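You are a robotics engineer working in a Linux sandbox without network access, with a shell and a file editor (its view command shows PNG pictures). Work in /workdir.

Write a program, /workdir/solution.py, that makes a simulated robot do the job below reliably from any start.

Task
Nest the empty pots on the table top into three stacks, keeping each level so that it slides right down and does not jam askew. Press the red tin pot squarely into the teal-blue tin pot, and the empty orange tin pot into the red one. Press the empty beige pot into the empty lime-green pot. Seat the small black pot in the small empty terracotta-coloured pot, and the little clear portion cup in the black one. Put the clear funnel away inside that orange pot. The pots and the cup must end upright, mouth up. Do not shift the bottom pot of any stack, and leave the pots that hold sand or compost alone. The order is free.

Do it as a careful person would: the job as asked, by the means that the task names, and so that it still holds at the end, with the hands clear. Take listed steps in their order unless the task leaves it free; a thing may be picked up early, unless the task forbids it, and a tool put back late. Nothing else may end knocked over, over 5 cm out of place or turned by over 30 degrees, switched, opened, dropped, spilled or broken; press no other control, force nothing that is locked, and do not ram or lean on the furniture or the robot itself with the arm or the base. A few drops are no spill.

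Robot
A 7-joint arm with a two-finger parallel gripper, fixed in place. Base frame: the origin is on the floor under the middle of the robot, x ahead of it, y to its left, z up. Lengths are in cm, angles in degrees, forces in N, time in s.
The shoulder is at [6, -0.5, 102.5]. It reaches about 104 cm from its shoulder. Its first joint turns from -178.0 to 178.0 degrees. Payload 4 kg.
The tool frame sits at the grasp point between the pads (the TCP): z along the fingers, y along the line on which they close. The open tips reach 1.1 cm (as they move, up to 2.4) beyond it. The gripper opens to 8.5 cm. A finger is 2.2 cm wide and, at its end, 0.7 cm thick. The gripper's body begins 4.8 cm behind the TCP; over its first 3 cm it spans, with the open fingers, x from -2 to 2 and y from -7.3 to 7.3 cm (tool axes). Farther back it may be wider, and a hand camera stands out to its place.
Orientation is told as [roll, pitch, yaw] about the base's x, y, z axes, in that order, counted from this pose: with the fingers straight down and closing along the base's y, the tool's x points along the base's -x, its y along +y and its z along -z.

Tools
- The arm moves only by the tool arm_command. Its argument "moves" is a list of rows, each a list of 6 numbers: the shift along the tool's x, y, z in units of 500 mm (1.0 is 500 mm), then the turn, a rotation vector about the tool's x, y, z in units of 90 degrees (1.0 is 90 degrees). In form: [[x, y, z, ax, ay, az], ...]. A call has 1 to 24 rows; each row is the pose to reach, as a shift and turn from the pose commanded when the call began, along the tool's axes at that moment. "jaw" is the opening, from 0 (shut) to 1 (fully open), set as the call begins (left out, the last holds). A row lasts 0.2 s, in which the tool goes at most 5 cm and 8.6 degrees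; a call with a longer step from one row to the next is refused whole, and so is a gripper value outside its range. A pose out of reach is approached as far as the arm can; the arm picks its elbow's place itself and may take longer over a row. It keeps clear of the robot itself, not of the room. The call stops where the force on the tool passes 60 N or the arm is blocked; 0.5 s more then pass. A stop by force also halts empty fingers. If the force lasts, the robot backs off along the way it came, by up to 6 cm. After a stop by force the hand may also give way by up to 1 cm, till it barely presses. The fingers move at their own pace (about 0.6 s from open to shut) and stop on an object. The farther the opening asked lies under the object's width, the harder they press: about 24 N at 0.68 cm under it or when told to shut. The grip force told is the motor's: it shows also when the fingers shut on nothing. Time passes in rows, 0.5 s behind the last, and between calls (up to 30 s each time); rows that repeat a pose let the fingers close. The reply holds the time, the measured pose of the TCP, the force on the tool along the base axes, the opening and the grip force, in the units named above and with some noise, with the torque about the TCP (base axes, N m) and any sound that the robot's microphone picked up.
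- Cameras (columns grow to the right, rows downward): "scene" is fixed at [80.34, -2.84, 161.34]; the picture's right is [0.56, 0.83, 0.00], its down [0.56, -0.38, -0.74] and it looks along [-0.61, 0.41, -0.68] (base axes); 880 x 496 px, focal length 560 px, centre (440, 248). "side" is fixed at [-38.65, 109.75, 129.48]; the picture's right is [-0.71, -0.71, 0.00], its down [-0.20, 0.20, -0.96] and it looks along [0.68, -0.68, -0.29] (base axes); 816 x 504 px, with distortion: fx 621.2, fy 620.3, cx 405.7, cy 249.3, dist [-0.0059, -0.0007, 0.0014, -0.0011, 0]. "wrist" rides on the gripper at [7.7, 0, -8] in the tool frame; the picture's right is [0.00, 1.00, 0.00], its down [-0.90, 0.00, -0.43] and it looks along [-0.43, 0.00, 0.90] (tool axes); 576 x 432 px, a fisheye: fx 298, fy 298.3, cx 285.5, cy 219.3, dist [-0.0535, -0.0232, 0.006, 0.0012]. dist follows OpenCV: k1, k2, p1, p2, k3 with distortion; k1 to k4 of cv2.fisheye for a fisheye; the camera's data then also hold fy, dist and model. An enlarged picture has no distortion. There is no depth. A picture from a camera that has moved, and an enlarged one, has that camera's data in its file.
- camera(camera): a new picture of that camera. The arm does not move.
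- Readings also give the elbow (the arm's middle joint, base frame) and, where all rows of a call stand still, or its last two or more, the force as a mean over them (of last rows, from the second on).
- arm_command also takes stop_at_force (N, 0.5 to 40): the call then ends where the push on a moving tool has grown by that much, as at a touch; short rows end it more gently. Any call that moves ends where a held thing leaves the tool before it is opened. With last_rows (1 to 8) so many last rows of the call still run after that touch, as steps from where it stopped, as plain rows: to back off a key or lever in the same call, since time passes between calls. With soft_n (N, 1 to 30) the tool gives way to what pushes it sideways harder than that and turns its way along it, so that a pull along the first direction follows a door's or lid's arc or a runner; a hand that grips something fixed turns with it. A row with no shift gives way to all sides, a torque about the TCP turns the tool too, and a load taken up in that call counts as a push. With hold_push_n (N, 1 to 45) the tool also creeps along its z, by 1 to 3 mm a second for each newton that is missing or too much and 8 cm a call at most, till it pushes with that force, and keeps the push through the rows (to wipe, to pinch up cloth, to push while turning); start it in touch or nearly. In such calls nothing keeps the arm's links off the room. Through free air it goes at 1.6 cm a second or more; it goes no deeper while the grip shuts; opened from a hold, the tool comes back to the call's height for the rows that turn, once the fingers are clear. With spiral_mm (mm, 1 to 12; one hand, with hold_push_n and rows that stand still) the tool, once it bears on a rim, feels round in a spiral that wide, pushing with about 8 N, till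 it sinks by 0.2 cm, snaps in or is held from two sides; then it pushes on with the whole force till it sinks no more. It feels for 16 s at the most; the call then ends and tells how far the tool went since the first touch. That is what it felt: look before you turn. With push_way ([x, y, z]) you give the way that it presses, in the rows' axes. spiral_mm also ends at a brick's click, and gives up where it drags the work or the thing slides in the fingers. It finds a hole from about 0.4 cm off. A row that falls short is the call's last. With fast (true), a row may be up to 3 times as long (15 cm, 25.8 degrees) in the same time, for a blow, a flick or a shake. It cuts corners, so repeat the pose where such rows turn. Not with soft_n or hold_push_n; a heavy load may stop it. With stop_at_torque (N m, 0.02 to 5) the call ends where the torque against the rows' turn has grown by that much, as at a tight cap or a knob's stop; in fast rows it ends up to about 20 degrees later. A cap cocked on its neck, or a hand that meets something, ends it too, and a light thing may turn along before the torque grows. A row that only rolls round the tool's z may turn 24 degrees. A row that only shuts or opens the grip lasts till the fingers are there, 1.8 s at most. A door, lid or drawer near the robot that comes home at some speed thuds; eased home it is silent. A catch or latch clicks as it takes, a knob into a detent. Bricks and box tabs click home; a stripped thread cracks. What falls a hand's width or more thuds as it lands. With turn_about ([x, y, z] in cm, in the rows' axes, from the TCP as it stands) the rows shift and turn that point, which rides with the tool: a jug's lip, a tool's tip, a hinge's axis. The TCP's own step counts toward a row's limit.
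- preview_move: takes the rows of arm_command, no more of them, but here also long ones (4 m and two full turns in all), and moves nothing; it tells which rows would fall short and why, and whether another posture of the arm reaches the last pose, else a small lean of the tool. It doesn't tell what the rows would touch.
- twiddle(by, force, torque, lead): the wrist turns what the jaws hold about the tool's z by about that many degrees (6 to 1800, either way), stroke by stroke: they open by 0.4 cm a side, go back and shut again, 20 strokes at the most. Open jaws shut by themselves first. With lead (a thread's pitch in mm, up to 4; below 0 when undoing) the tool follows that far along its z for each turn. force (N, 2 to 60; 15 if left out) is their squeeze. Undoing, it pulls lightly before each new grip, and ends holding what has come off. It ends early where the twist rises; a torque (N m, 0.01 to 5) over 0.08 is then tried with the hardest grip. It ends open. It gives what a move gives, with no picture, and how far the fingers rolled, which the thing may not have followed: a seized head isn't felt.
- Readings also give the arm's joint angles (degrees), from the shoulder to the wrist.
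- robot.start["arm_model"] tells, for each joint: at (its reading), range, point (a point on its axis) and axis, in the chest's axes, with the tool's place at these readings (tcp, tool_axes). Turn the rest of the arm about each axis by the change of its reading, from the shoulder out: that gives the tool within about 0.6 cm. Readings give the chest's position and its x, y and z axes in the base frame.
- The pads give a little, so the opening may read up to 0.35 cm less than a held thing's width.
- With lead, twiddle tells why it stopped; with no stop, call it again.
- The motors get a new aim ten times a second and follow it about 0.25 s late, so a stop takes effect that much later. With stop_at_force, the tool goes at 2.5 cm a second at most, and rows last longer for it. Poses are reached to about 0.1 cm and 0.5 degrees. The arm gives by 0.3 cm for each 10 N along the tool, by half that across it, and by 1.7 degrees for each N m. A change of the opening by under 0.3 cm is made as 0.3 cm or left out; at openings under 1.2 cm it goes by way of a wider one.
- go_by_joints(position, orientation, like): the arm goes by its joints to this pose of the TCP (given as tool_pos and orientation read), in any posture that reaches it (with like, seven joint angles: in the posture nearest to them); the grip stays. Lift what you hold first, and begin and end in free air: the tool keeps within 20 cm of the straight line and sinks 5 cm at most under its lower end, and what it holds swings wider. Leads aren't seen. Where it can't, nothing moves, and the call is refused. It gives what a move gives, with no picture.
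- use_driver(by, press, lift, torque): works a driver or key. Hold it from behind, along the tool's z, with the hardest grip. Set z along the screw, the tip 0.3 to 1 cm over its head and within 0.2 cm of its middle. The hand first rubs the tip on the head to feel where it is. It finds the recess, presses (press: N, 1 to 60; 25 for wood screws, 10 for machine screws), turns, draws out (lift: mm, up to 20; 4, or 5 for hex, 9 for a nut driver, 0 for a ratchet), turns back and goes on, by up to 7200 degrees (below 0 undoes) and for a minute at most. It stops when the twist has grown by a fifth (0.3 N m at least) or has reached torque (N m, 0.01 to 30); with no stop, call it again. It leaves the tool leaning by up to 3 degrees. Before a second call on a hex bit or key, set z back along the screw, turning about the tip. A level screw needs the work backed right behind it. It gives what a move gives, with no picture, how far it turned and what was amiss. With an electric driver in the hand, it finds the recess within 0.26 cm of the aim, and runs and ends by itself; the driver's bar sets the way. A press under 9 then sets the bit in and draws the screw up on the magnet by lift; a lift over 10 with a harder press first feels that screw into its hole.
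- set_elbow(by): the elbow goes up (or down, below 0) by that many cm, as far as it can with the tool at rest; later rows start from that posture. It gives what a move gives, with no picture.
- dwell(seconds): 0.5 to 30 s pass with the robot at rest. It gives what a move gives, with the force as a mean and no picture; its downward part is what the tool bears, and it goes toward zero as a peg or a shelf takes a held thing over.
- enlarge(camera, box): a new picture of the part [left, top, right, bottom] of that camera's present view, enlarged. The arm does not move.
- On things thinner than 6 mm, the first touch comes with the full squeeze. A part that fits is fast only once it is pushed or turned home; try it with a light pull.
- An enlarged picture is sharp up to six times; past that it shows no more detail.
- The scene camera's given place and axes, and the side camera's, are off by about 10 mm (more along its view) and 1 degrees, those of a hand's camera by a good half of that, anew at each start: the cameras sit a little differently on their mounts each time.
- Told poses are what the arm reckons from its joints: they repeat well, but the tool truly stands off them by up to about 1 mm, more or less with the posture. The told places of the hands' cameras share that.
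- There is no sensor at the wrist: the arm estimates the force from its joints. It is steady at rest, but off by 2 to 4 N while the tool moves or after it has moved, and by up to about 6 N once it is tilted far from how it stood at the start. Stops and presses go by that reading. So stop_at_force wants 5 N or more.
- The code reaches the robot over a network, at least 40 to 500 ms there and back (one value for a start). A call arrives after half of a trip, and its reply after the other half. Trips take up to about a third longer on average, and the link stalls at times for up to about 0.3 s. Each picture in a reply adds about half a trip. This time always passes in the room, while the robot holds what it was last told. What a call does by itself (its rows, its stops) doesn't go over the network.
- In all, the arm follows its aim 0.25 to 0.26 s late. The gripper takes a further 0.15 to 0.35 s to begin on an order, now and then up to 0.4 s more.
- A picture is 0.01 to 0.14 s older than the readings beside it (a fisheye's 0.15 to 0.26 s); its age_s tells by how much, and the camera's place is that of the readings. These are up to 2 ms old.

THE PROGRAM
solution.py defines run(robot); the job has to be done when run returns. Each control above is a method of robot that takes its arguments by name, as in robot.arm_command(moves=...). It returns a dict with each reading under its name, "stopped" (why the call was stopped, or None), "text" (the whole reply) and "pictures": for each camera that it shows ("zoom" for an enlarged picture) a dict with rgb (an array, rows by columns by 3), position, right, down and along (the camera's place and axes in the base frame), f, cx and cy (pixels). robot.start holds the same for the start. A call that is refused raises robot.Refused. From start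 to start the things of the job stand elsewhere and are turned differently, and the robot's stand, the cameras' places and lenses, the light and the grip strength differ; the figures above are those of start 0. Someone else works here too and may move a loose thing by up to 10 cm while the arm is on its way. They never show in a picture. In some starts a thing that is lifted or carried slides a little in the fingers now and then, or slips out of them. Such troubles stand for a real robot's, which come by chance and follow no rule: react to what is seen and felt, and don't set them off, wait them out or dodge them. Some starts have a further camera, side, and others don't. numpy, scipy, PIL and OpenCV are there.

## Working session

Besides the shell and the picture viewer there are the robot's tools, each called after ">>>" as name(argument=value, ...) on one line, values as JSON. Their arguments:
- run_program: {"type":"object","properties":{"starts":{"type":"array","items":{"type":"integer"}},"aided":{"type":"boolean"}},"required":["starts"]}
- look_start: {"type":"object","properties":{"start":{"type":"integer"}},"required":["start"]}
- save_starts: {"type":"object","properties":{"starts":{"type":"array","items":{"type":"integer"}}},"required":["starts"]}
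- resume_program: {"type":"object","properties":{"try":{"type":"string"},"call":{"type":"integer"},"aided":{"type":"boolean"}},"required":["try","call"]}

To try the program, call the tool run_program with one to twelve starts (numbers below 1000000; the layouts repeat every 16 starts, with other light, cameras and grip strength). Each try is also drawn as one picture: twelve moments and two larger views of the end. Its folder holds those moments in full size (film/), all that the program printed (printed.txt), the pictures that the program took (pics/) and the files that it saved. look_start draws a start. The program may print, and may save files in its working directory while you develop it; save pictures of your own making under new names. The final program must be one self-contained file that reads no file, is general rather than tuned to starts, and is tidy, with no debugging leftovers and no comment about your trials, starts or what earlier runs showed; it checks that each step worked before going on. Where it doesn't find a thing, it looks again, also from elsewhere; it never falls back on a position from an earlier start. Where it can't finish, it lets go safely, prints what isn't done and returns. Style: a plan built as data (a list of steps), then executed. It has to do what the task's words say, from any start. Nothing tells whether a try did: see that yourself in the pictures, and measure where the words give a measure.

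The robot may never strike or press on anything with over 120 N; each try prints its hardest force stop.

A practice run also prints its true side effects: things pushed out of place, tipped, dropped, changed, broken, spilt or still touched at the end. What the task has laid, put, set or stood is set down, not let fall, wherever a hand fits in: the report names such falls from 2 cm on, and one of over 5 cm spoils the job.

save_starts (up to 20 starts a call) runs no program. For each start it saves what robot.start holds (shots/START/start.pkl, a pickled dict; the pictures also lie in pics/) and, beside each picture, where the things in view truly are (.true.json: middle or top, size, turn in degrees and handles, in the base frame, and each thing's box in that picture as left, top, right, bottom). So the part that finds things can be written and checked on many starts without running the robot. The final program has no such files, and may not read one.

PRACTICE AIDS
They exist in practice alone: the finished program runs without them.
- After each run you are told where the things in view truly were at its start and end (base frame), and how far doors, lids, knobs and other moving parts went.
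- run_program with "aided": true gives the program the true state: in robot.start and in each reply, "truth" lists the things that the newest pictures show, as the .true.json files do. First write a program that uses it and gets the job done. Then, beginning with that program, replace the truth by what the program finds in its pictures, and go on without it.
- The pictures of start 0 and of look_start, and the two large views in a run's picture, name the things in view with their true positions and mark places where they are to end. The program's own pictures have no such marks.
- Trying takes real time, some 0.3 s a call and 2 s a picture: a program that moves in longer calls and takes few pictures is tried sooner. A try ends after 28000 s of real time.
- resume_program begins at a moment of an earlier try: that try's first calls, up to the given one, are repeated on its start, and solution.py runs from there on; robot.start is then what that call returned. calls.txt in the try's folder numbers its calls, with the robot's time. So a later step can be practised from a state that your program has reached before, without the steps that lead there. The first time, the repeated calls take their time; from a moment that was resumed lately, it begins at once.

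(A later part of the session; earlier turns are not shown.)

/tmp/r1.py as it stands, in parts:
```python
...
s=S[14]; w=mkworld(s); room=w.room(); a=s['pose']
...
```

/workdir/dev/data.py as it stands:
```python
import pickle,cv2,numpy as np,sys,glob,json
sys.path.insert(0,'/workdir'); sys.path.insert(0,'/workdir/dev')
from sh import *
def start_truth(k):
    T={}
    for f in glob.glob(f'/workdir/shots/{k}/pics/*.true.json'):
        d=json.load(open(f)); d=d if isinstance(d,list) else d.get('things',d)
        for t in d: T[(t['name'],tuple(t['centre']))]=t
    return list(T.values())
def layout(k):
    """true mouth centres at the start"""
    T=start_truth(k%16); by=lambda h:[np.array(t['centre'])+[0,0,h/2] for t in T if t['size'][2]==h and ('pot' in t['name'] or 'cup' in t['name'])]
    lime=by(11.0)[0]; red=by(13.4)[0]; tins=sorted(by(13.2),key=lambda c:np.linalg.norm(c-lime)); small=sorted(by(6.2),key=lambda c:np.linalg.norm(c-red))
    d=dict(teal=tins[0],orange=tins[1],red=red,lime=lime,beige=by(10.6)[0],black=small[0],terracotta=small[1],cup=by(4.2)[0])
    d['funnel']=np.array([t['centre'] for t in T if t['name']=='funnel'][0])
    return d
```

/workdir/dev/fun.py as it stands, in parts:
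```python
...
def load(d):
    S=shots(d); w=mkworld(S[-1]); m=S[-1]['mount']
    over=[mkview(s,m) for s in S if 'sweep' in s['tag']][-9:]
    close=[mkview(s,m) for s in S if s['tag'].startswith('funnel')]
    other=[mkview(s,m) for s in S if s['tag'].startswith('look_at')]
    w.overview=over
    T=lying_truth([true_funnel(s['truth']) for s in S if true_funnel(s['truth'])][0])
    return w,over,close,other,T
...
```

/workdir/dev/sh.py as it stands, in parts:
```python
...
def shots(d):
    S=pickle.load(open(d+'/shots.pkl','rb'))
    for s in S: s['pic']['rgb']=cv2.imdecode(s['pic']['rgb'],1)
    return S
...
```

>>> run_program(starts=[1006,1007,1008,1009,1010,1011])

```text
start 1006: the program ran to its end; ended at 596 s after 304 calls; force stops 0; side effects: none; picture: runs/061_start1006/film.png
truly, at the start (base frame, cm): tin plant pot middle [51.0, 34.8, 91.7], turned -25.0 degrees; tin plant pot middle [29.7, 29.7, 91.6], turned 135.0 degrees; tin plant pot middle [42.7, 11.9, 91.6], turned -113.0 degrees; fibre plant pot middle [49.9, 51.1, 90.3], turned 135.0 degrees; fibre plant pot middle [35.4, 45.3, 90.5], turned 135.0 degrees; spare nursery pot middle [65.1, 32.5, 88.1], turned 135.0 degrees; spare nursery pot middle [18.4, 63.6, 88.1], turned 135.0 degrees; portion cup middle [11.3, 58.0, 87.1], turned 135.0 degrees; funnel middle [24.4, 51.2, 86.6], turned 100.0 degrees; planting stick middle [28.9, 15.6, 85.2], turned 99.0 degrees; cork stopper middle [21.3, 15.6, 87.2], turned -175.0 degrees; planting stick middle [55.7, 39.2, 85.2], turned 105.0 degrees; cork stopper middle [10.8, 24.4, 87.2], turned 135.0 degrees
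truly, at the end (base frame, cm): tin plant pot middle [29.2, 29.8, 95.4], turned -71.0 degrees; tin plant pot middle [29.2, 29.8, 91.6], turned 136.0 degrees; tin plant pot middle [29.2, 29.8, 98.3], turned -113.0 degrees; fibre plant pot middle [35.2, 45.1, 93.1], turned 65.0 degrees; fibre plant pot middle [35.2, 45.1, 90.5], turned 136.0 degrees; spare nursery pot middle [18.2, 63.9, 90.5], turned 145.0 degrees; spare nursery pot middle [18.2, 63.9, 88.1], turned 135.0 degrees; portion cup middle [17.9, 63.8, 89.9], turned -92.0 degrees; funnel middle [29.1, 30.0, 96.1], turned -38.0 degrees; cork stopper middle [21.3, 15.6, 87.2], turned -175.0 degrees; planting stick middle [28.9, 15.6, 85.2], turned 99.0 degrees; pebble middle [16.0, 41.7, 90.9], turned -57.0 degrees; cork stopper middle [10.8, 24.4, 87.2], turned 135.0 degrees; terrarium middle [7.9, 41.9, 98.5], turned 135.0 degrees; pebble middle [6.9, 44.4, 91.0], turned -176.0 degrees; pebble middle [21.3, 50.1, 85.9], turned 173.0 degrees
All steps are done.

start 1007: the program ran to its end; ended at 616 s after 296 calls; force stops 0; side effects: none; picture: runs/061_start1007/film.png
truly, at the start (base frame, cm): tin plant pot middle [60.7, -1.4, 91.7], turned -70.0 degrees; tin plant pot middle [42.0, 10.0, 91.6], turned 90.0 degrees; tin plant pot middle [39.3, -10.3, 91.6], turned 105.0 degrees; fibre plant pot middle [71.4, 10.9, 90.3], turned 90.0 degrees; fibre plant pot middle [57.0, 17.0, 90.5], turned 90.0 degrees; spare nursery pot middle [64.1, -15.9, 88.1], turned 98.0 degrees; spare nursery pot middle [58.0, 42.0, 88.1], turned 90.0 degrees; portion cup middle [49.0, 43.0, 87.1], turned 90.0 degrees; funnel middle [53.5, 28.9, 86.6], turned 55.0 degrees; cork stopper middle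 [26.1, 6.0, 87.2], turned 140.0 degrees; planting stick middle [31.4, 0.6, 85.2], turned 54.0 degrees; cork stopper middle [24.9, 19.6, 87.2], turned 90.0 degrees; pebble middle [40.8, 28.2, 90.9], turned -102.0 degrees; terrarium middle [35.2, 34.1, 98.5], turned 90.0 degrees; planting stick middle [67.1, -1.7, 85.2], turned 60.0 degrees; pebble middle [36.3, 36.6, 91.0], turned 139.0 degrees
truly, at the end (base frame, cm): tin plant pot middle [42.2, 10.3, 95.4], turned -92.0 degrees; tin plant pot middle [42.2, 10.2, 91.6], turned 90.0 degrees; tin plant pot middle [42.2, 10.3, 98.2], turned 106.0 degrees; fibre plant pot middle [57.1, 17.1, 92.5], turned 169.0 degrees; fibre plant pot middle [57.1, 17.1, 90.5], turned 91.0 degrees; spare nursery pot middle [58.0, 42.4, 90.5], turned 168.0 degrees; spare nursery pot middle [58.0, 42.4, 88.1], turned 88.0 degrees; portion cup middle [57.7, 42.5, 89.9], turned -107.0 degrees; funnel middle [42.2, 10.3, 96.0], turned -78.0 degrees; cork stopper middle [26.1, 6.0, 87.2], turned 140.0 degrees; planting stick middle [31.4, 0.6, 85.2], turned 54.0 degrees; pebble middle [40.8, 28.2, 90.9], turned -102.0 degrees; cork stopper middle [24.9, 19.6, 87.2], turned 90.0 degrees; terrarium middle [35.2, 34.1, 98.5], turned 90.0 degrees; pebble middle [36.3, 36.6, 91.0], turned 139.0 degrees; pebble middle [50.4, 30.4, 85.9], turned 128.0 degrees
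All steps are done.

start 1008: the program ran to its end; ended at 567 s after 306 calls; force stops 0; side effects: none; picture: runs/061_start1008/film.png
truly, at the start (base frame, cm): tin plant pot middle [47.5, 45.4, 91.7], turned -25.0 degrees; tin plant pot middle [26.2, 40.3, 91.6], turned 135.0 degrees; tin plant pot middle [37.5, 22.7, 91.6], turned 44.0 degrees; fibre plant pot middle [46.4, 61.7, 90.3], turned 135.0 degrees; fibre plant pot middle [31.8, 55.9, 90.5], turned 135.0 degrees; spare nursery pot middle [61.5, 43.1, 88.1], turned 135.0 degrees; spare nursery pot middle [11.6, 76.2, 88.1], turned -43.0 degrees; portion cup middle [7.8, 68.6, 87.1], turned 135.0 degrees; funnel middle [20.9, 61.8, 86.6], turned 100.0 degrees; planting stick middle [25.3, 26.2, 85.2], turned 99.0 degrees; cork stopper middle [17.8, 26.2, 87.2], turned -175.0 degrees
truly, at the end (base frame, cm): tin plant pot middle [26.2, 40.3, 95.5], turned -26.0 degrees; tin plant pot middle [26.2, 40.3, 91.6], turned 137.0 degrees; tin plant pot middle [26.2, 40.3, 97.8], turned 105.0 degrees; fibre plant pot middle [31.8, 55.7, 92.8], turned 64.0 degrees; fibre plant pot middle [31.8, 55.7, 90.5], turned 138.0 degrees; spare nursery pot middle [11.4, 76.4, 90.6], turned -177.0 degrees; spare nursery pot middle [11.4, 76.4, 88.1], turned -45.0 degrees; portion cup middle [11.3, 76.6, 90.0], turned 70.0 degrees; funnel middle [26.2, 40.2, 95.6], turned -60.0 degrees; cork stopper middle [17.8, 26.2, 87.2], turned -175.0 degrees; planting stick middle [25.3, 26.2, 85.2], turned 99.0 degrees; cork stopper middle [7.3, 35.0, 87.2], turned 135.0 degrees; pebble middle [12.5, 52.3, 90.9], turned -57.0 degrees; terrarium middle [4.3, 52.5, 98.5], turned 135.0 degrees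; pebble middle [3.3, 55.1, 91.0], turned -176.0 degrees
All steps are done.

start 1009: the program ran to its end; ended at 626 s after 304 calls; force stops 0; side effects: none; picture: runs/061_start1009/film.png
truly, at the start (base frame, cm): tin plant pot middle [47.5, 38.4, 91.7], turned -25.0 degrees; tin plant pot middle [26.2, 33.2, 91.6], turned 135.0 degrees; tin plant pot middle [37.2, 21.2, 91.6], turned -132.0 degrees; fibre plant pot middle [46.4, 54.7, 90.3], turned 135.0 degrees; fibre plant pot middle [31.8, 48.8, 90.5], turned 135.0 degrees; spare nursery pot middle [61.9, 32.0, 88.1], turned -69.0 degrees; spare nursery pot middle [14.8, 67.2, 88.1], turned 135.0 degrees; portion cup middle [7.8, 61.5, 87.1], turned 135.0 degrees; funnel middle [20.9, 54.7, 86.6], turned 100.0 degrees; planting stick middle [25.3, 19.1, 85.2], turned 99.0 degrees; cork stopper middle [17.8, 19.1, 87.2], turned -175.0 degrees; pebble middle [12.5, 45.2, 90.9], turned -57.0 degrees; planting stick middle [52.2, 42.7, 85.2], turned 105.0 degrees; cork stopper middle [7.3, 27.9, 87.2], turned 135.0 degrees; planting stick middle [26.8, 56.7, 85.2], turned 78.0 degrees; pebble middle [17.7, 53.6, 85.9], turned 173.0 degrees
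truly, at the end (base frame, cm): tin plant pot middle [26.0, 33.4, 95.4], turned -73.0 degrees; tin plant pot middle [26.0, 33.4, 91.6], turned 135.0 degrees; tin plant pot middle [26.0, 33.4, 98.2], turned -115.0 degrees; fibre plant pot middle [31.7, 48.6, 93.4], turned 46.0 degrees; fibre plant pot middle [31.7, 48.6, 90.5], turned 136.0 degrees; spare nursery pot middle [14.6, 67.4, 90.5], turned -28.0 degrees; spare nursery pot middle [14.6, 67.4, 88.1], turned 134.0 degrees; portion cup middle [14.6, 67.6, 89.9], turned -33.0 degrees; funnel middle [25.9, 33.5, 96.0], turned -78.0 degrees; cork stopper middle [17.8, 19.1, 87.2], turned -175.0 degrees; planting stick middle [25.3, 19.1, 85.2], turned 99.0 degrees; pebble middle [12.5, 45.2, 90.9], turned -57.0 degrees; cork stopper middle [7.3, 27.9, 87.2], turned 135.0 degrees; terrarium middle [4.3, 45.4, 98.5], turned 135.0 degrees; pebble middle [3.3, 48.0, 91.0], turned -176.0 degrees; pebble middle [17.7, 53.6, 85.9], turned 173.0 degrees
All steps are done.

start 1010: the program ran to its end; ended at 685 s after 341 calls; force stops 0; side effects: none; picture: runs/061_start1010/film.png
truly, at the start (base frame, cm): tin plant pot middle [47.5, 38.4, 91.7], turned -25.0 degrees; tin plant pot middle [26.2, 33.2, 91.6], turned 135.0 degrees; tin plant pot middle [41.5, 16.6, 91.6], turned -85.0 degrees; fibre plant pot middle [46.4, 54.7, 90.3], turned 135.0 degrees; fibre plant pot middle [31.8, 48.8, 90.5], turned 135.0 degrees; spare nursery pot middle [61.5, 36.1, 88.1], turned 135.0 degrees; spare nursery pot middle [12.6, 69.9, 88.1], turned 116.0 degrees; portion cup middle [7.8, 61.5, 87.1], turned 135.0 degrees; funnel middle [20.9, 54.7, 86.6], turned 100.0 degrees; pebble middle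 [12.5, 45.2, 90.9], turned -57.0 degrees; terrarium middle [4.3, 45.4, 98.5], turned 135.0 degrees; pebble middle [3.3, 48.0, 91.0], turned -176.0 degrees; cork stopper middle [7.3, 27.9, 87.2], turned 135.0 degrees; cork stopper middle [17.8, 19.1, 87.2], turned -175.0 degrees; pebble middle [17.7, 53.6, 85.9], turned 173.0 degrees; planting stick middle [25.3, 19.1, 85.2], turned 99.0 degrees
truly, at the end (base frame, cm): tin plant pot middle [25.9, 33.3, 95.4], turned -64.0 degrees; tin plant pot middle [25.9, 33.3, 91.6], turned 136.0 degrees; tin plant pot middle [25.9, 33.3, 97.7], turned -93.0 degrees; fibre plant pot middle [31.8, 48.7, 92.6], turned 56.0 degrees; fibre plant pot middle [31.8, 48.7, 90.5], turned 134.0 degrees; spare nursery pot middle [12.5, 70.0, 90.3], turned -162.0 degrees; spare nursery pot middle [12.5, 70.0, 88.1], turned 115.0 degrees; portion cup middle [12.3, 70.1, 89.7], turned 2.0 degrees; funnel middle [25.8, 33.3, 95.5], turned -41.0 degrees; cork stopper middle [17.8, 19.1, 87.2], turned -175.0 degrees; planting stick middle [25.3, 19.1, 85.2], turned 99.0 degrees; pebble middle [12.5, 45.2, 90.9], turned -57.0 degrees; cork stopper middle [7.3, 27.9, 87.2], turned 135.0 degrees; terrarium middle [4.3, 45.4, 98.5], turned 135.0 degrees; pebble middle [3.3, 48.0, 91.0], turned -176.0 degrees; pebble middle [17.7, 53.6, 85.9], turned 173.0 degrees
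put the funnel away in the orange pot: it does not slide down
All steps are done.

start 1011: the program ran to its end; ended at 714 s after 317 calls; force stops 0; side effects: none; picture: runs/061_start1011/film.png
truly, at the start (base frame, cm): tin plant pot middle [47.5, 38.4, 91.7], turned -25.0 degrees; tin plant pot middle [26.2, 33.2, 91.6], turned 135.0 degrees; tin plant pot middle [40.2, 21.8, 91.6], turned 127.0 degrees; fibre plant pot middle [46.4, 54.7, 90.3], turned 135.0 degrees; fibre plant pot middle [31.8, 48.8, 90.5], turned 135.0 degrees; spare nursery pot middle [61.5, 36.1, 88.1], turned 135.0 degrees; spare nursery pot middle [14.8, 67.2, 88.1], turned 135.0 degrees; portion cup middle [7.8, 61.5, 87.1], turned 135.0 degrees; funnel middle [20.9, 54.7, 86.6], turned 100.0 degrees; pebble middle [12.5, 45.2, 90.9], turned -57.0 degrees; terrarium middle [4.3, 45.4, 98.5], turned 135.0 degrees; cork stopper middle [7.3, 27.9, 87.2], turned 135.0 degrees; pebble middle [3.3, 48.0, 91.0], turned -176.0 degrees; cork stopper middle [17.8, 19.1, 87.2], turned -175.0 degrees; planting stick middle [25.3, 19.1, 85.2], turned 99.0 degrees; pebble middle [17.7, 53.6, 85.9], turned 173.0 degrees
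truly, at the end (base frame, cm): tin plant pot middle [26.1, 33.2, 95.4], turned -63.0 degrees; tin plant pot middle [26.1, 33.2, 91.6], turned 135.0 degrees; tin plant pot middle [26.1, 33.1, 98.3], turned 126.0 degrees; fibre plant pot middle [31.8, 48.7, 93.4], turned 44.0 degrees; fibre plant pot middle [31.8, 48.7, 90.5], turned 136.0 degrees; spare nursery pot middle [14.7, 67.2, 90.2], turned 165.0 degrees; spare nursery pot middle [14.7, 67.2, 88.1], turned 135.0 degrees; portion cup middle [14.7, 67.3, 89.6], turned -34.0 degrees; funnel middle [26.2, 33.3, 96.1], turned -10.0 degrees; cork stopper middle [17.8, 19.1, 87.2], turned -175.0 degrees; planting stick middle [25.3, 19.1, 85.2], turned 99.0 degrees; pebble middle [12.5, 45.2, 90.9], turned -57.0 degrees; cork stopper middle [7.3, 27.9, 87.2], turned 135.0 degrees; terrarium middle [4.3, 45.4, 98.5], turned 135.0 degrees; pebble middle [3.3, 48.0, 91.0], turned -176.0 degrees; pebble middle [17.7, 53.6, 85.9], turned 173.0 degrees
All steps are done.
```

View /workdir/runs/061_start1010/film.png

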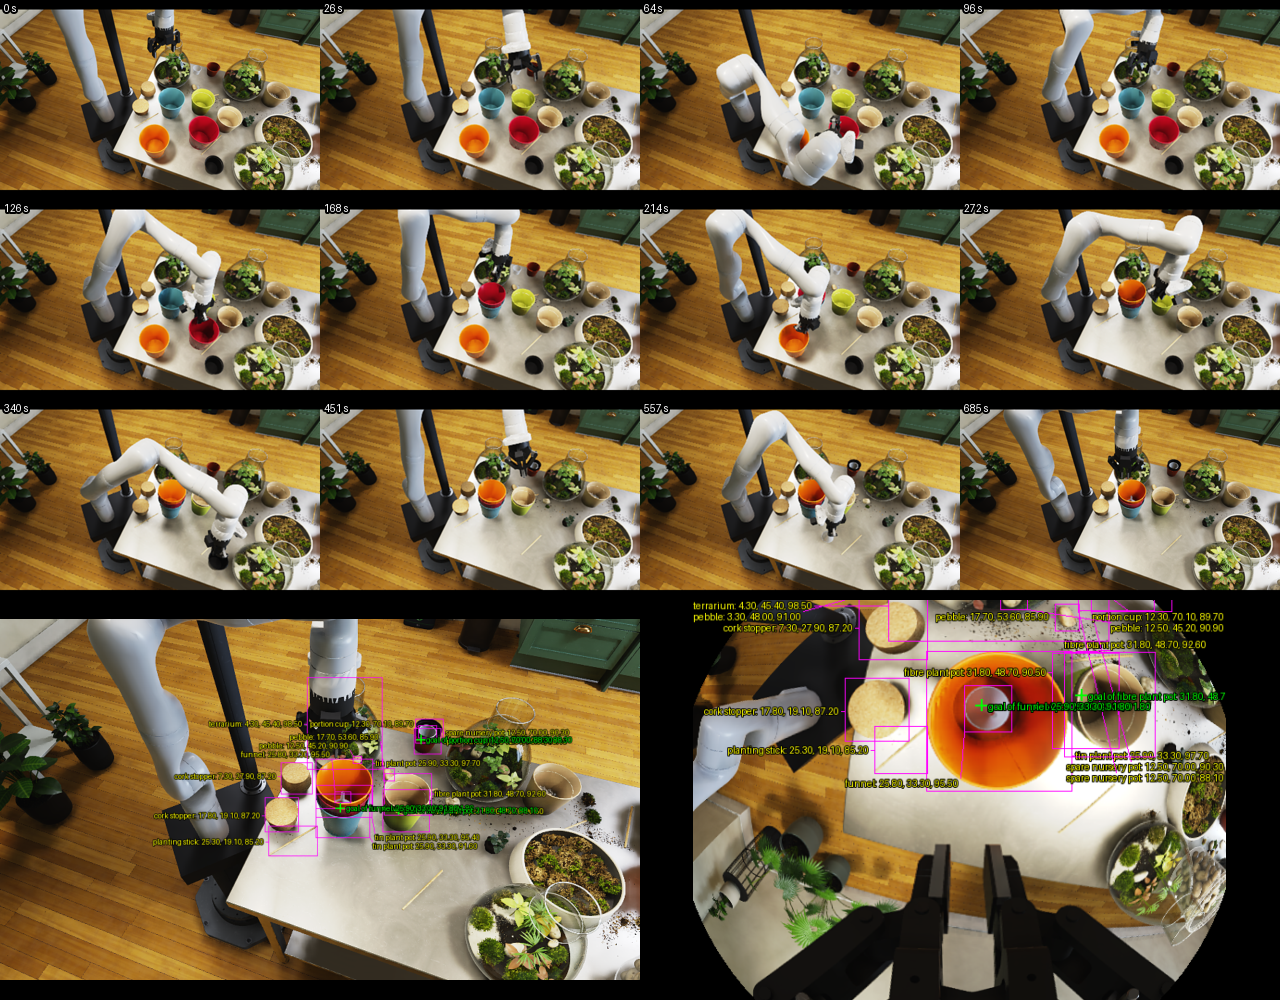

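```bash
cd /workdir && ls runs/061_start1010 runs/061_start1010/pics | head -150 | tr '\n' ' '; echo; sed -n 235,341p runs/061_start1010/calls.txt | tr '\n' ';'; echo; cat dev/wrap.py | head -80; ls shots | wc -l
```

```text
runs/061_start1010: calls.txt film film.png pics printed.txt solution.py  runs/061_start1010/pics: 000_scene.json 000_scene.png 000_side.json 000_side.png 000_wrist.json 000_wrist.png 005_wrist.json 005_wrist.png 010_wrist.json 010_wrist.png 014_wrist.json 014_wrist.png 017_wrist.json 017_wrist.png 021_wrist.json 021_wrist.png 025_wrist.json 025_wrist.png 028_wrist.json 028_wrist.png 032_wrist.json 032_wrist.png 035_wrist.json 035_wrist.png 039_wrist.json 039_wrist.png 042_wrist.json 042_wrist.png 046_wrist.json 046_wrist.png 050_wrist.json 050_wrist.png 054_wrist.json 054_wrist.png 059_wrist.json 059_wrist.png 065_wrist.json 065_wrist.png 068_wrist.json 068_wrist.png 077_wrist.json 077_wrist.png 082_wrist.json 082_wrist.png 086_wrist.json 086_wrist.png 094_wrist.json 094_wrist.png 107_wrist.json 107_wrist.png 114_wrist.json 114_wrist.png 121_wrist.json 121_wrist.png 125_wrist.json 125_wrist.png 130_wrist.json 130_wrist.png 134_wrist.json 134_wrist.png 147_wrist.json 147_wrist.png 153_wrist.json 153_wrist.png 160_wrist.json 160_wrist.png 164_wrist.json 164_wrist.png 169_wrist.json 169_wrist.png 173_wrist.json 173_wrist.png 185_wrist.json 185_wrist.png 189_wrist.json 189_wrist.png 194_wrist.json 194_wrist.png 198_wrist.json 198_wrist.png 203_wrist.json 203_wrist.png 207_wrist.json 207_wrist.png 218_wrist.json 218_wrist.png 222_wrist.json 222_wrist.png 226_wrist.json 226_wrist.png 229_wrist.json 229_wrist.png 233_wrist.json 233_wrist.png 242_wrist.json 242_wrist.png 250_wrist.json 250_wrist.png 254_wrist.json 254_wrist.png 258_wrist.json 258_wrist.png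 261_wrist.json 261_wrist.png 264_wrist.json 264_wrist.png 268_wrist.json 268_wrist.png 271_wrist.json 271_wrist.png 274_wrist.json 274_wrist.png 277_wrist.json 277_wrist.png 280_wrist.json 280_wrist.png 283_wrist.json 283_wrist.png 287_wrist.json 287_wrist.png 291_wrist.json 291_wrist.png 304_wrist.json 304_wrist.png 308_wrist.json 308_wrist.png 313_wrist.json 313_wrist.png 316_wrist.json 316_wrist.png 319_wrist.json 319_wrist.png 322_wrist.json 322_wrist.png 330_wrist.json 330_wrist.png 345_wrist.json 345_wrist.png 348_wrist.json 348_wrist.png 351_wrist.json 
235 460.6 s dwell;236 460.6 s camera;237 464.9 s arm_command;238 465.9 s dwell;239 466.0 s camera;240 468.0 s arm_command;241 469.1 s dwell;242 469.2 s camera;243 471.6 s arm_command;244 472.7 s dwell;245 472.7 s camera;246 475.4 s arm_command;247 476.4 s dwell;248 476.5 s camera;249 478.7 s arm_command;250 484.7 s arm_command;251 485.7 s dwell;252 485.8 s camera;253 486.9 s arm_command;254 491.9 s arm_command;255 494.1 s arm_command;256 496.3 s arm_command;257 502.1 s arm_command;258 505.7 s arm_command;259 511.1 s arm_command;260 513.0 s arm_command;261 515.2 s arm_command;262 520.9 s arm_command;263 522.0 s dwell;264 522.1 s camera;265 528.8 s arm_command;266 529.8 s dwell;267 529.9 s camera;268 532.0 s arm_command;269 533.8 s arm_command;270 535.4 s set_elbow;271 536.5 s dwell;272 536.5 s camera;273 538.6 s arm_command;274 539.6 s dwell;275 539.7 s camera;276 545.2 s arm_command;277 546.2 s dwell;278 546.3 s camera;279 551.3 s arm_command;280 552.4 s dwell;281 552.4 s camera;282 553.5 s arm_command;283 557.3 s arm_command;284 559.2 s arm_command;285 561.4 s arm_command;286 566.3 s arm_command;287 567.4 s dwell;288 567.4 s camera;289 568.5 s arm_command;290 573.9 s arm_command;291 578.9 s arm_command;292 580.0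 s arm_command;293 581.6 s dwell;294 585.2 s arm_command;295 590.2 s arm_command;296 595.3 s arm_command;297 596.5 s arm_command;298 598.2 s arm_command;299 600.0 s arm_command;300 605.1 s arm_command;301 606.2 s dwell;302 606.2 s camera;303 609.5 s arm_command;304 610.5 s dwell;305 610.6 s camera;306 616.1 s arm_command;307 617.2 s dwell;308 617.2 s camera;309 619.7 s arm_command;310 624.8 s arm_command;311 625.8 s dwell;312 625.9 s camera;313 628.5 s arm_command;314 629.6 s dwell;315 629.7 s camera;316 636.4 s arm_command;317 641.0 s arm_command;318 642.0 s dwell;319 642.1 s camera;320 644.2 s arm_command;321 645.3 s dwell;322 645.4 s camera;323 646.4 s arm_command;324 650.2 s arm_command;325 652.0 s arm_command;326 654.2 s arm_command;327 659.2 s arm_command;328 660.2 s dwell;329 660.3 s camera;330 661.4 s arm_command;331 666.7 s arm_command;332 672.1 s arm_command;333 673.3 s arm_command;334 674.9 s arm_command;335 678.3 s arm_command;336 680.1 s arm_command;337 681.0 s arm_command;338 682.1 s dwell;339 682.2 s camera;340 683.6 s arm_command;341 684.6 s arm_command;


# ---- dev wrapper
import pickle,time,traceback
_L=open('log.txt','w'); _J=open('joints.txt','w')
def log(*a): print(*[np.round(x,2).tolist() if isinstance(x,(np.ndarray,float,np.floating)) else x for x in a],file=_L,flush=True)
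KIND={'teal':('tin',13.2),'red':('tin',13.4),'orange':('tin',13.2),'lime':('fibre',11.0),'beige':('fibre',10.6),'terracotta':('spare',6.2),'black':('spare',6.2),'cup':('portion',4.2),'funnel':('funnel',None)}
SHOTS=[]; TAG=['start']; ST={}
def true_of(name,pose,truth=None):
    truth=truth or ST['truth']
    if truth is None: return ''
    c=transform(pose,UP*(-SHAPES[name].height/2 if name in SHAPES else 4.0))
    T=[t for t in truth if t['name'].startswith(KIND[name][0]) and KIND[name][1] in (None,t['size'][2])]
    if not T: return '(no truth)'
    t=min(T,key=lambda t:norm(t['centre']-c))
    return f"err {np.round(c-t['centre'],2).tolist()} tilt {tilt(pose):.1f}/{t['tilt']}"
def wrapm(cls,meth,after=None,before=None):
    f=getattr(cls,meth)
    def g(self,*a,**k):
        TAG.append(meth+':'+','.join(x if isinstance(x,str) else x.thing for x in a if isinstance(x,(str,Step))))
        if before: before(self,*a,**k)
        try: r=f(self,*a,**k)
        finally: TAG.pop()
        if after: after(self,r,*a,**k)
        return r
    setattr(cls,meth,g); return g
def ind(): return f"{ST['time']:6.1f} #{len(SHOTS)-1:<3d}"+' '*len(TAG)
class Spy:
    def __init__(s,robot): s.r=robot; s.start=robot.start; s.Refused=robot.Refused; ST.update(truth=robot.start.get('truth'),time=0)
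    def __getattr__(s,k):
        f=getattr(s.r,k)
        def g(**kw):
            r=f(**kw); ST['truth']=r.get('truth'); ST['time']=r.get('time',ST['time'])
            if k=='camera':
                w=ST['world']; p=r['pictures']['wrist']
                SHOTS.append(dict(tag='/'.join(TAG[1:]),cam='wrist',pose=w.arm.pose,opening=w.arm.opening,truth=r.get('truth'),mount=w.mount,table=w.table,poses=dict(w.poses),held=(w.held,w.hold),jars=list(w.jars),pic={k:(cv2.imencode('.png',v)[1] if k=='rgb' else v) for k,v in p.items()}))
            elif 'time:' in r['text']:
                if k!='dwell':
                    P=ST['world'].arm.__class__.pose.fget(type('X',(),{'reading':r})); wr,el,ro=posture(P[None])
                    print(ST['time'],k,kw.get('by',''),'j',r['joint angles'],'az',round(azimuth(wr[0]-SHOULDER)),'off',np.round(r['elbow']-el[0],1).tolist(),'room',round(ro[0],1),file=_J,flush=True)
                pre=r['text'][:r['text'].index('time:')].strip(); post=[r[k] for k in r if 'sound' in k or 'heard' in k]
                if post or r['stopped'] or (pre and 'changed by as much' not in pre): log(ind(),'!!',k,pre[:130],post or '',r['contact_force'])
            return r
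        return g
def _fitlog(self,r,name,*a,**k): ST['fit']=r
wrapm(World,'match',lambda s,r,*a,**k: ST.setdefault('m',[]).append(r[0]))
wrapm(World,'track',lambda s,r,n,v: log(ind(),'track',n,len(v),r,np.array(ST['m'][:1]+sorted(ST['m'][1:])[::-1][:3]),origin(s.poses[n]),true_of(n,s.poses[n])),lambda *a: ST.update(m=[]))
wrapm(World,'fit_nested',lambda s,r,n,v,p: log(ind(),'nested',n,len(v),r[0],'shift',origin(r[1])-origin(p),true_of(n,r[1])))
wrapm(World,'measure_held',lambda s,r,v: log(ind(),'held',support([v],s.held,s.arm.pose@s.hold)[0],origin(s.hold)-origin(ST['hold']),pose_gap(s.hold,ST['hold'])[1],true_of(s.held,s.arm.pose@s.hold)),lambda s,v: ST.update(hold=s.hold))
wrapm(World,'find_within',lambda s,r,n,t,seat: log(ind(),'within',n,r,np.array(ST['m'][-2:]),'rise',s.poses[n][2,3]-s.poses[t][2,3],'off',level_distance(origin(s.poses[n]),origin(s.poses[t])),true_of(n,s.poses[n])))
wrapm(World,'level',lambda s,r,*a: log(ind(),'level',*r))
wrapm(World,'calibrate',lambda s,r,v: log(ind(),'calibrate',len(v),'table',s.table,'mount',origin(s.mount),Rotation.from_matrix(s.mount[:3,:3]).as_rotvec(degrees=True),*[f"\n           {n} {np.round(origin(p),2).tolist()} {true_of(n,p)}" for n,p in s.poses.items() if len(v)>9]))
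wrapm(World,'find_jars',lambda s,r: log(ind(),'jars',np.array(s.jars)))
for m in ('locate','seek','inspect','sweep','find_table','look_at'): wrapm(World,m,None,(lambda m:lambda s,*a,**k: m in('locate','sweep') and log(ind(),m,*a))(m))
def _pose(s,r,poses,scores,why):
    i=np.argmax((poses==r).all((1,2))); log(ind(),'pose',why,'score',scores[i],'of',int(np.isfinite(scores).sum()),'at',origin(r),'tilt',180-tilt(r))
wrapm(Job,'best_pose',_pose)
def _state(tag):
    def f(s,*a,**k):
        arm=getattr(s,'arm',s); w=ST['world']; l=arm.reading
        log(ind(),tag,'z',l['tool_pos'][2],'F',l['contact_force'],'w',l['gripper_width'],l['finger_force'],true_of(w.held,arm.pose@w.hold) if w.held else '')
    return f
for m in ('grasp','take','carry_to','lower'): wrapm(Job,m,_state(m))
_arr=Arm._arrive
def _arrive(s,poses,*a,**k):
    try: return _arr(s,poses,*a,**k)
    except StepFailed:
        g=poses[-1]; log(ind(),'SHORT',np.array(pose_gap(s.pose,g)),'goal',origin(g),'x',g[:3,0],'z',g[:3,2],'room',posture(g[None])[2],'j',s.reading['joint angles'],'elbow',s.reading['elbow'],posture(g[None])[1],s.reading['text'][:200].replace('\n',' ')); raise
Arm._arrive=_arrive
wrapm(Room,'route',lambda s,r,a,b: r is None and log(ind(),'NOROUTE',origin(a),a[:3,2],origin(b),b[:3,2],*s.margins([a,b])))
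wrapm(Arm,'press_down',_state('pressed'))
wrapm(Arm,'set_jaw',lambda s,r,w: 'let_go' in TAG[-1] and _state('opened')(s)); wrapm(Job,'let_go')
for m in ('stand_up','hover_over','sees_target','right_funnel','put_back'): wrapm(Job,m)
wrapm(Job,'recover',None,lambda s,st: log(ind(),'RECOVER',traceback.format_exc().strip().splitlines()[-1]))
wrapm(Job,'carry_out',lambda s,r,st: log(ind(),'==>',r,'cpu',round(time.process_time()),'MB',__import__('resource').getrusage(0).ru_maxrss//1024),lambda s,st: log(ind(),'== STEP',st.text))
_init=World.__init__
def _i(s,*a): _init(s,*a); ST['world']=s
World.__init__=_i
_run=run
def run(robot):
16
```

```bash
cd /workdir && ls runs/061_start1010/pics/*wrist.png | tail -16 | tr '\n' ' '; cat > /tmp/m.py <<'E'
import sys,cv2,numpy as np
fs=sys.argv[2:]; ims=[cv2.imread(f) for f in fs]
for f,i in zip(fs,ims): cv2.putText(i,f.split('/')[-1],(5,20),0,.6,(0,255,255),2)
while len(ims)%3: ims.append(ims[0]*0)
cv2.imwrite(sys.argv[1],np.vstack([np.hstack(ims[i:i+3]) for i in range(0,len(ims),3)]))
E
python3 /tmp/m.py v/f1010.png $(ls runs/061_start1010/pics/*wrist.png | tail -11 | head -9)
```

```text
runs/061_start1010/pics/304_wrist.png runs/061_start1010/pics/308_wrist.png runs/061_start1010/pics/313_wrist.png runs/061_start1010/pics/316_wrist.png runs/061_start1010/pics/319_wrist.png runs/061_start1010/pics/322_wrist.png runs/061_start1010/pics/330_wrist.png runs/061_start1010/pics/345_wrist.png runs/061_start1010/pics/348_wrist.png runs/061_start1010/pics/351_wrist.png runs/061_start1010/pics/356_wrist.png runs/061_start1010/pics/359_wrist.png runs/061_start1010/pics/363_wrist.png runs/061_start1010/pics/366_wrist.png runs/061_start1010/pics/374_wrist.png runs/061_start1010/pics/384_wrist.png 
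```

View /workdir/v/f1010.png

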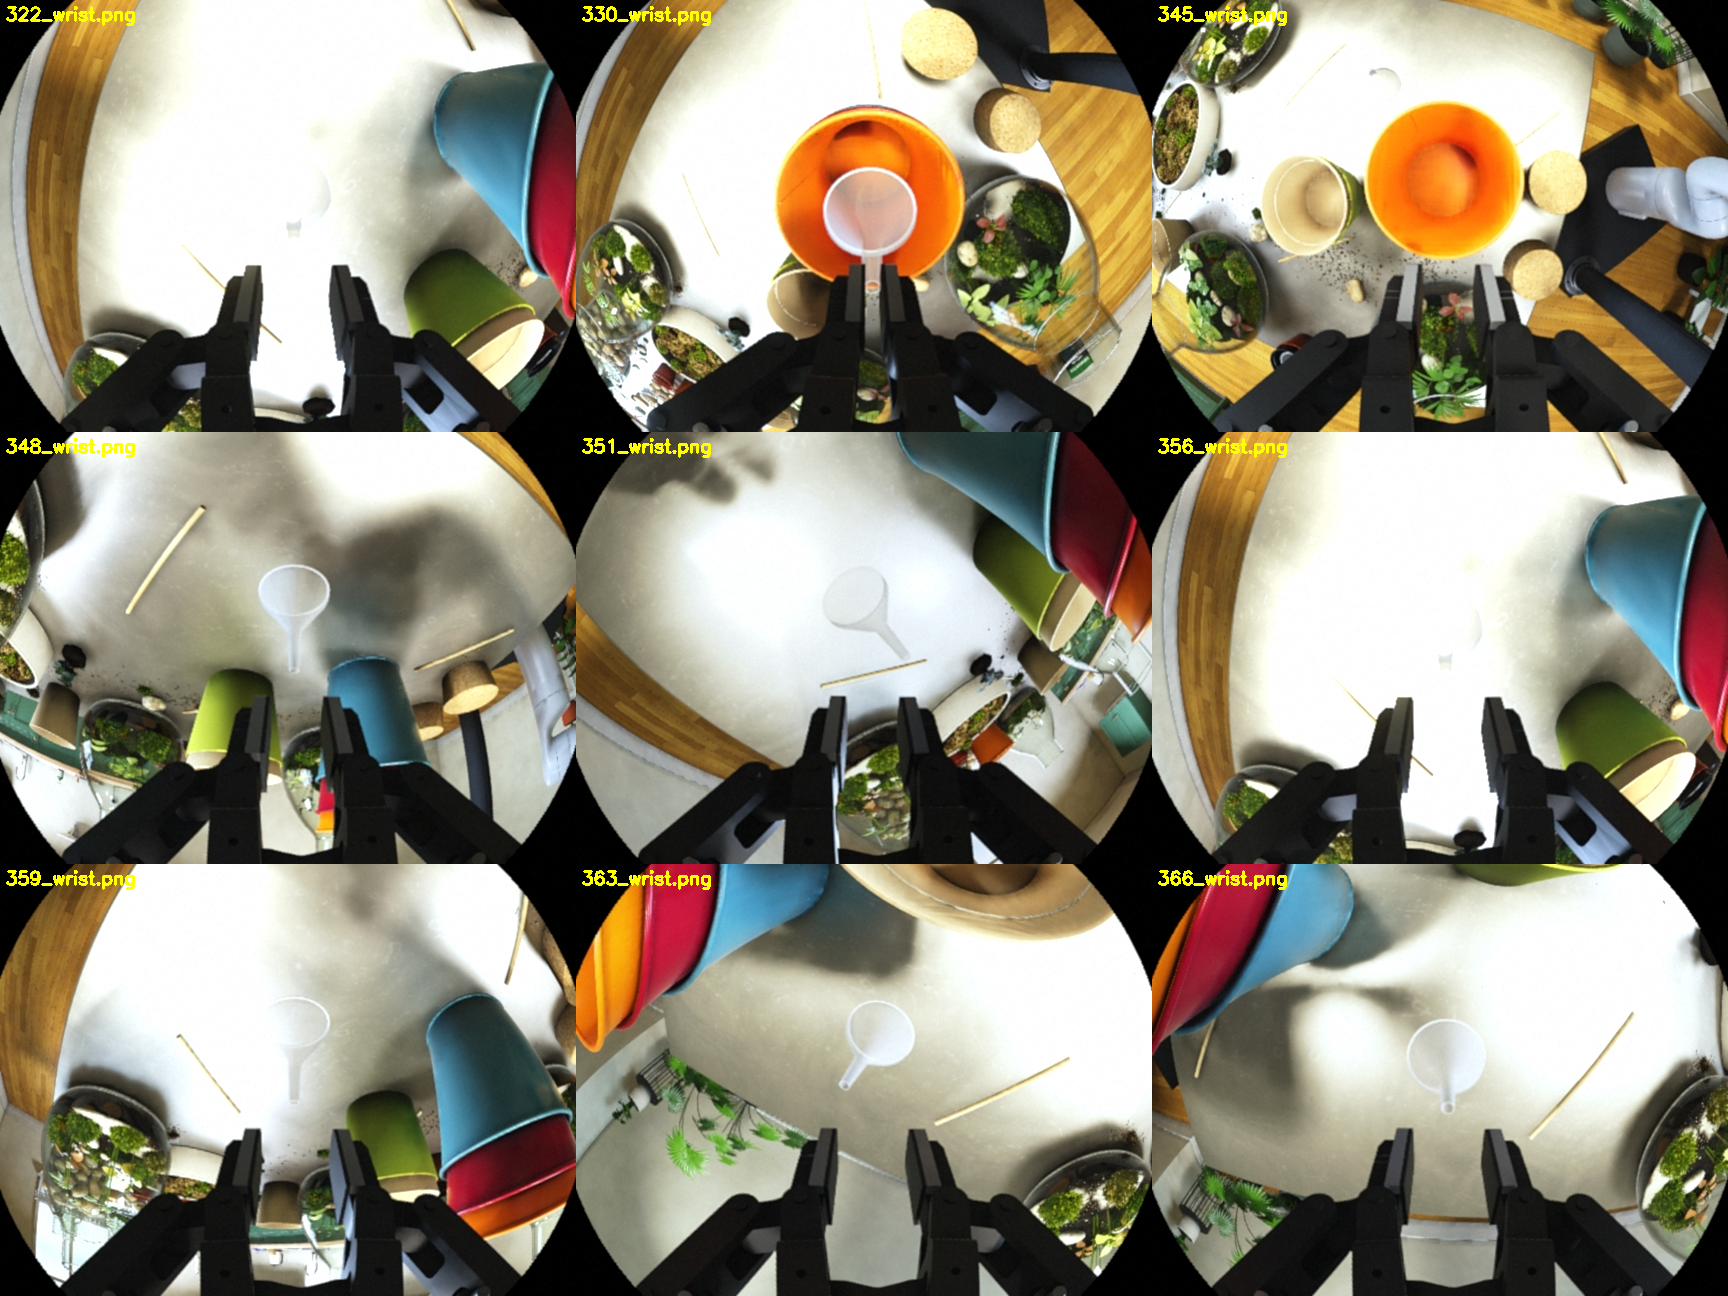

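```bash
cd /workdir && python3 - <<'E'
import cv2,numpy as np,json
R='runs/061_start1010/pics/'
ims=[cv2.resize(cv2.imread(R+f'{n}_wrist.png')[90:340,180:420],None,fx=3,fy=3,interpolation=cv2.INTER_CUBIC) for n in (330,374)]
cv2.imwrite('v/f1010b.png',np.hstack(ims))
for n in (330,374): print(json.load(open(R+f'{n}_wrist.json'))['position'])
E
python3 - <<'E'
import pickle,glob,numpy as np
rows={}
for f in sorted(glob.glob('/workdir/runs/0[2-6]*/shots.pkl')):
    try: S=pickle.load(open(f,'rb'))
    except Exception as e: continue
    T=[s['truth'] for s in S if s.get('truth')]
    if not T: continue
    for t in T[::-1]:
        fb=[x for x in t if x['name'].startswith('fibre')]
        if len(fb)==2 and np.hypot(*(np.subtract(fb[0]['centre'],fb[1]['centre'])[:2]))<1:
            b,l=sorted(fb,key=lambda x:x['size'][2]); k=[k for k in b if 'turn' in k or 'yaw' in k][0]
            rows[f]=((b[k]-l[k]+180)%360-180,b['centre'][2],b['tilt']); break
d=np.array(sorted(rows.values())); print(len(d)); np.save('/tmp/beige.npy',d)
for n in range(8,25):
    x=np.abs((d[:,0]+180/n)%(360/n)-180/n); print(n,round(np.corrcoef(x,d[:,1])[0,1],2),end='; ')
print(); n=14; x=np.abs((d[:,0]+180/n)%(360/n)-180/n); print(sorted(zip(x.round(1).tolist(),d[:,1].round(2).tolist())))
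E
```

```text
[25.8, 25.76, 122.54]
[19.85, 38.3, 122.47]
51
8 -0.26; 9 0.02; 10 0.16; 11 -0.2; 12 -0.43; 13 0.36; 14 0.96; 15 0.2; 16 -0.5; 17 -0.35; 18 0.03; 19 0.19; 20 -0.04; 21 -0.06; 22 0.05; 23 0.37; 24 0.28; 
[(0.1, 92.5), (0.1, 92.5), (0.1, 92.6), (0.9, 92.6), (1.1, 92.6), (1.9, 92.7), (2.1, 92.8), (2.7, 92.8), (3.0, 92.8), (3.1, 92.8), (3.1, 92.8), (3.1, 92.9), (3.1, 92.9), (3.1, 92.9), (3.9, 92.9), (3.9, 93.0), (3.9, 93.0), (4.1, 92.9), (4.1, 92.9), (4.1, 92.9), (4.1, 92.9), (4.1, 92.9), (4.1, 92.9), (4.1, 92.9), (4.1, 93.0), (4.1, 93.0), (4.1, 93.0), (4.1, 93.0), (5.1, 93.0), (5.1, 93.0), (5.1, 93.1), (5.1, 93.1), (5.1, 93.1), (5.1, 93.1), (5.4, 93.1), (6.1, 93.1), (6.1, 93.1), (6.1, 93.1), (6.1, 93.1), (6.1, 93.1), (6.9, 93.2), (7.1, 93.2), (7.6, 93.2), (7.6, 93.2), (8.6, 93.3), (8.9, 93.3), (9.4, 93.3), (9.4, 93.3), (9.4, 93.3), (11.3, 93.3), (11.4, 93.4)]
```

View /workdir/v/f1010b.png

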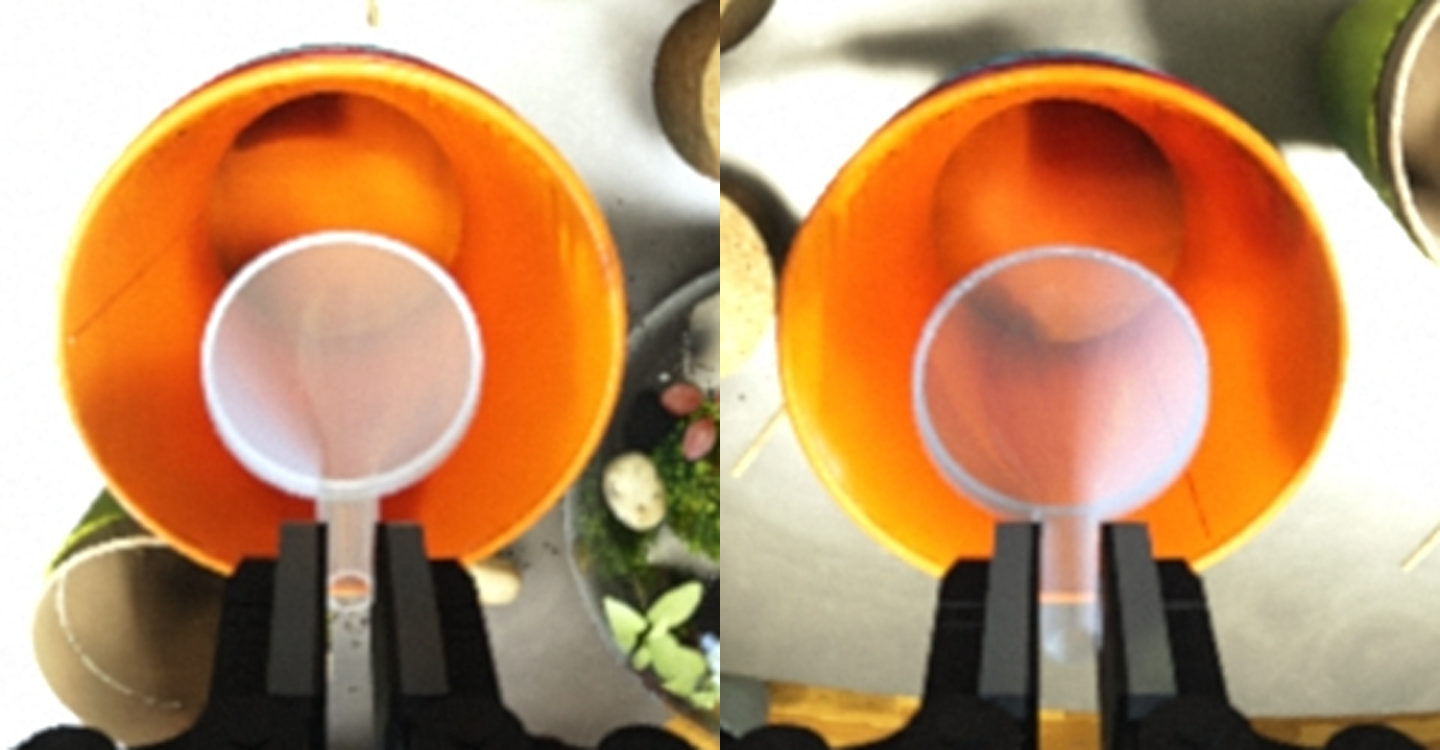

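```bash
cd /workdir && cat dev/lib.py | head -60; python3 - <<'E'
import pickle
S=pickle.load(open('/workdir/runs/056_start88/shots.pkl','rb'))
for i,s in enumerate(S): print(i,s['tag'][:70],end=' | ')
print(S[5]['truth'][0])
E
```

```text
import glob,sys,time
sys.path.insert(0,'/workdir/dev')
from data import *
for _f in sorted(glob.glob('/workdir/src/*.py')): exec(compile(open(_f).read(),_f,'exec'))
np.set_printoptions(precision=2,suppress=True,linewidth=200)
def mkview(s,mount=np.eye(4)):
    v=View(s['pic']); v.pose=v.told@mount; v.rgb=s['pic']['rgb']; v.tag=s['tag']
    if s['cam']=='wrist':
        for h in hand_hulls(s['opening']): v.hide(transform(s['pose'],h))
    return v
def draw(v,items,zoom=1,gamma=1,mask=True):
    im=(255*(v.rgb[...,::-1]/255.)**gamma).astype(np.uint8); im=cv2.resize(im,None,fx=zoom,fy=zoom,interpolation=cv2.INTER_CUBIC)
    if mask:
        c,_=cv2.findContours(cv2.resize(v.clear,None,fx=zoom,fy=zoom).astype(np.uint8),cv2.RETR_LIST,cv2.CHAIN_APPROX_NONE); cv2.drawContours(im,c,-1,(255,255,0),1)
    for name,pose in items:
        t=Trace(v,name,pose,.05)
        for sg,col in ((1,(255,0,255)),(-1,(0,160,0))):
            for p in (t.uv+t.normals*t.scale*sg*t.line.half_width[:,None])[0][t.visible[0]]:
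                cv2.circle(im,tuple((((p+.5)*zoom-.5)*8).astype(int).tolist()),8,col,-1,cv2.LINE_AA,3)
    return im
class FakeArm:
    def __init__(s,shot): s.pose=shot['pose']; s.opening=shot['opening']
def mkworld(shot):
    w=World.__new__(World); w.arm=FakeArm(shot); w.mount=shot['mount']; w.table=shot['table']; w.poses={k:v.copy() for k,v in shot['poses'].items()}; w.jars=shot['jars']; w.within={}; w.lost=set(); w.held,w.hold=shot['held']; w.overview=[]
    w.camera=inv(shot['pose'])@View(shot['pic']).told; w.middle=np.mean([origin(w.poses[n])[:2] for n in ('teal','lime')],0) if 'lime' in w.poses else None
    return w
def mkjob(shot):
    j=Job.__new__(Job); j.world=mkworld(shot); j.arm=j.world.arm; return j
0 find_table: | 1 find_table: | 2 find_table: | 3 sweep: | 4 sweep: | 5 sweep: | 6 sweep: | 7 sweep: | 8 sweep: | 9 sweep: | 10 sweep: | 11 sweep: | 12 look_at: | 13 look_at: | 14 look_at: | 15 look_at: | 16 look_at: | 17 look_at: | 18 carry_out:red/take:red/grasp:red/hover_over:red | 19 carry_out:red/take:red/grasp:red | 20 carry_out:red/take:red | 21 carry_out:red/carry_to:red/sees_target:red | 22 carry_out:red/find_within:red,teal/look_at: | 23 carry_out:red/find_within:red,teal/look_at: | 24 carry_out:orange/take:orange/grasp:orange/hover_over:orange | 25 carry_out:orange/take:orange/grasp:orange | 26 carry_out:orange/take:orange | 27 carry_out:orange/carry_to:orange/sees_target:orange | 28 carry_out:orange/find_within:orange,red/look_at: | 29 carry_out:orange/find_within:orange,red/look_at: | 30 carry_out:beige/take:beige/grasp:beige/hover_over:beige | 31 carry_out:beige/take:beige/grasp:beige | 32 carry_out:beige/take:beige | 33 carry_out:beige/carry_to:beige/sees_target:beige | 34 carry_out:beige/find_within:beige,lime/look_at: | 35 carry_out:beige/find_within:beige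,lime/look_at: | 36 carry_out:black/take:black/grasp:black/hover_over:black | 37 carry_out:black/take:black/grasp:black | 38 carry_out:black/take:black | 39 carry_out:black/carry_to:black/sees_target:black | 40 carry_out:black/find_within:black,terracotta/look_at: | 41 carry_out:black/find_within:black,terracotta/look_at: | 42 carry_out:cup/locate:cup/seek:cup/inspect:cup/look_at: | 43 carry_out:cup/locate:cup/seek:cup/inspect:cup/look_at: | 44 carry_out:cup/take:cup/grasp:cup/hover_over:cup | 45 carry_out:cup/carry_to:cup/sees_target:cup | 46 carry_out:cup/find_within:cup,black/look_at: | 47 carry_out:funnel/locate:funnel/seek:funnel/inspect:funnel/look_at: | 48 carry_out:funnel/locate:funnel/seek:funnel/inspect:funnel/look_at: | 49 carry_out:funnel/right_funnel:/sweep: | 50 carry_out:funnel/right_funnel:/sweep: | 51 carry_out:funnel/right_funnel:/sweep: | 52 carry_out:funnel/right_funnel:/sweep: | 53 carry_out:funnel/right_funnel:/sweep: | 54 carry_out:funnel/right_funnel:/sweep: | 55 carry_out:funnel/right_funnel:/sweep: | 56 carry_out:funnel/right_funnel:/sweep: | 57 carry_out:funnel/right_funnel:/sweep: | 58 carry_out:funnel/right_funnel:/take:funnel/grasp:funnel/hover_over:fun | 59 carry_out:funnel/locate:funnel/inspect:funnel/look_at: | 60 carry_out:funnel/locate:funnel/inspect:funnel/look_at: | 61 carry_out:funnel/take:funnel/grasp:funnel/hover_over:funnel | 62 carry_out:funnel/take:funnel/grasp:funnel/hover_over:funnel/locate:fun | 63 carry_out:funnel/take:funnel/grasp:funnel/hover_over:funnel/locate:fun | 64 carry_out:funnel/take:funnel/grasp:funnel/hover_over:funnel | 65 carry_out:funnel/carry_to:funnel/sees_target:funnel | 66 carry_out:funnel/find_within:funnel,orange/look_at: | {'name': 'tin plant pot', 'centre': [51.0, 41.9, 91.7], 'size': [13.0, 12.7, 13.4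], 'yaw': -25.0, 'tilt': 0, 'foot_top_z': [85.0, 98.4]}
```

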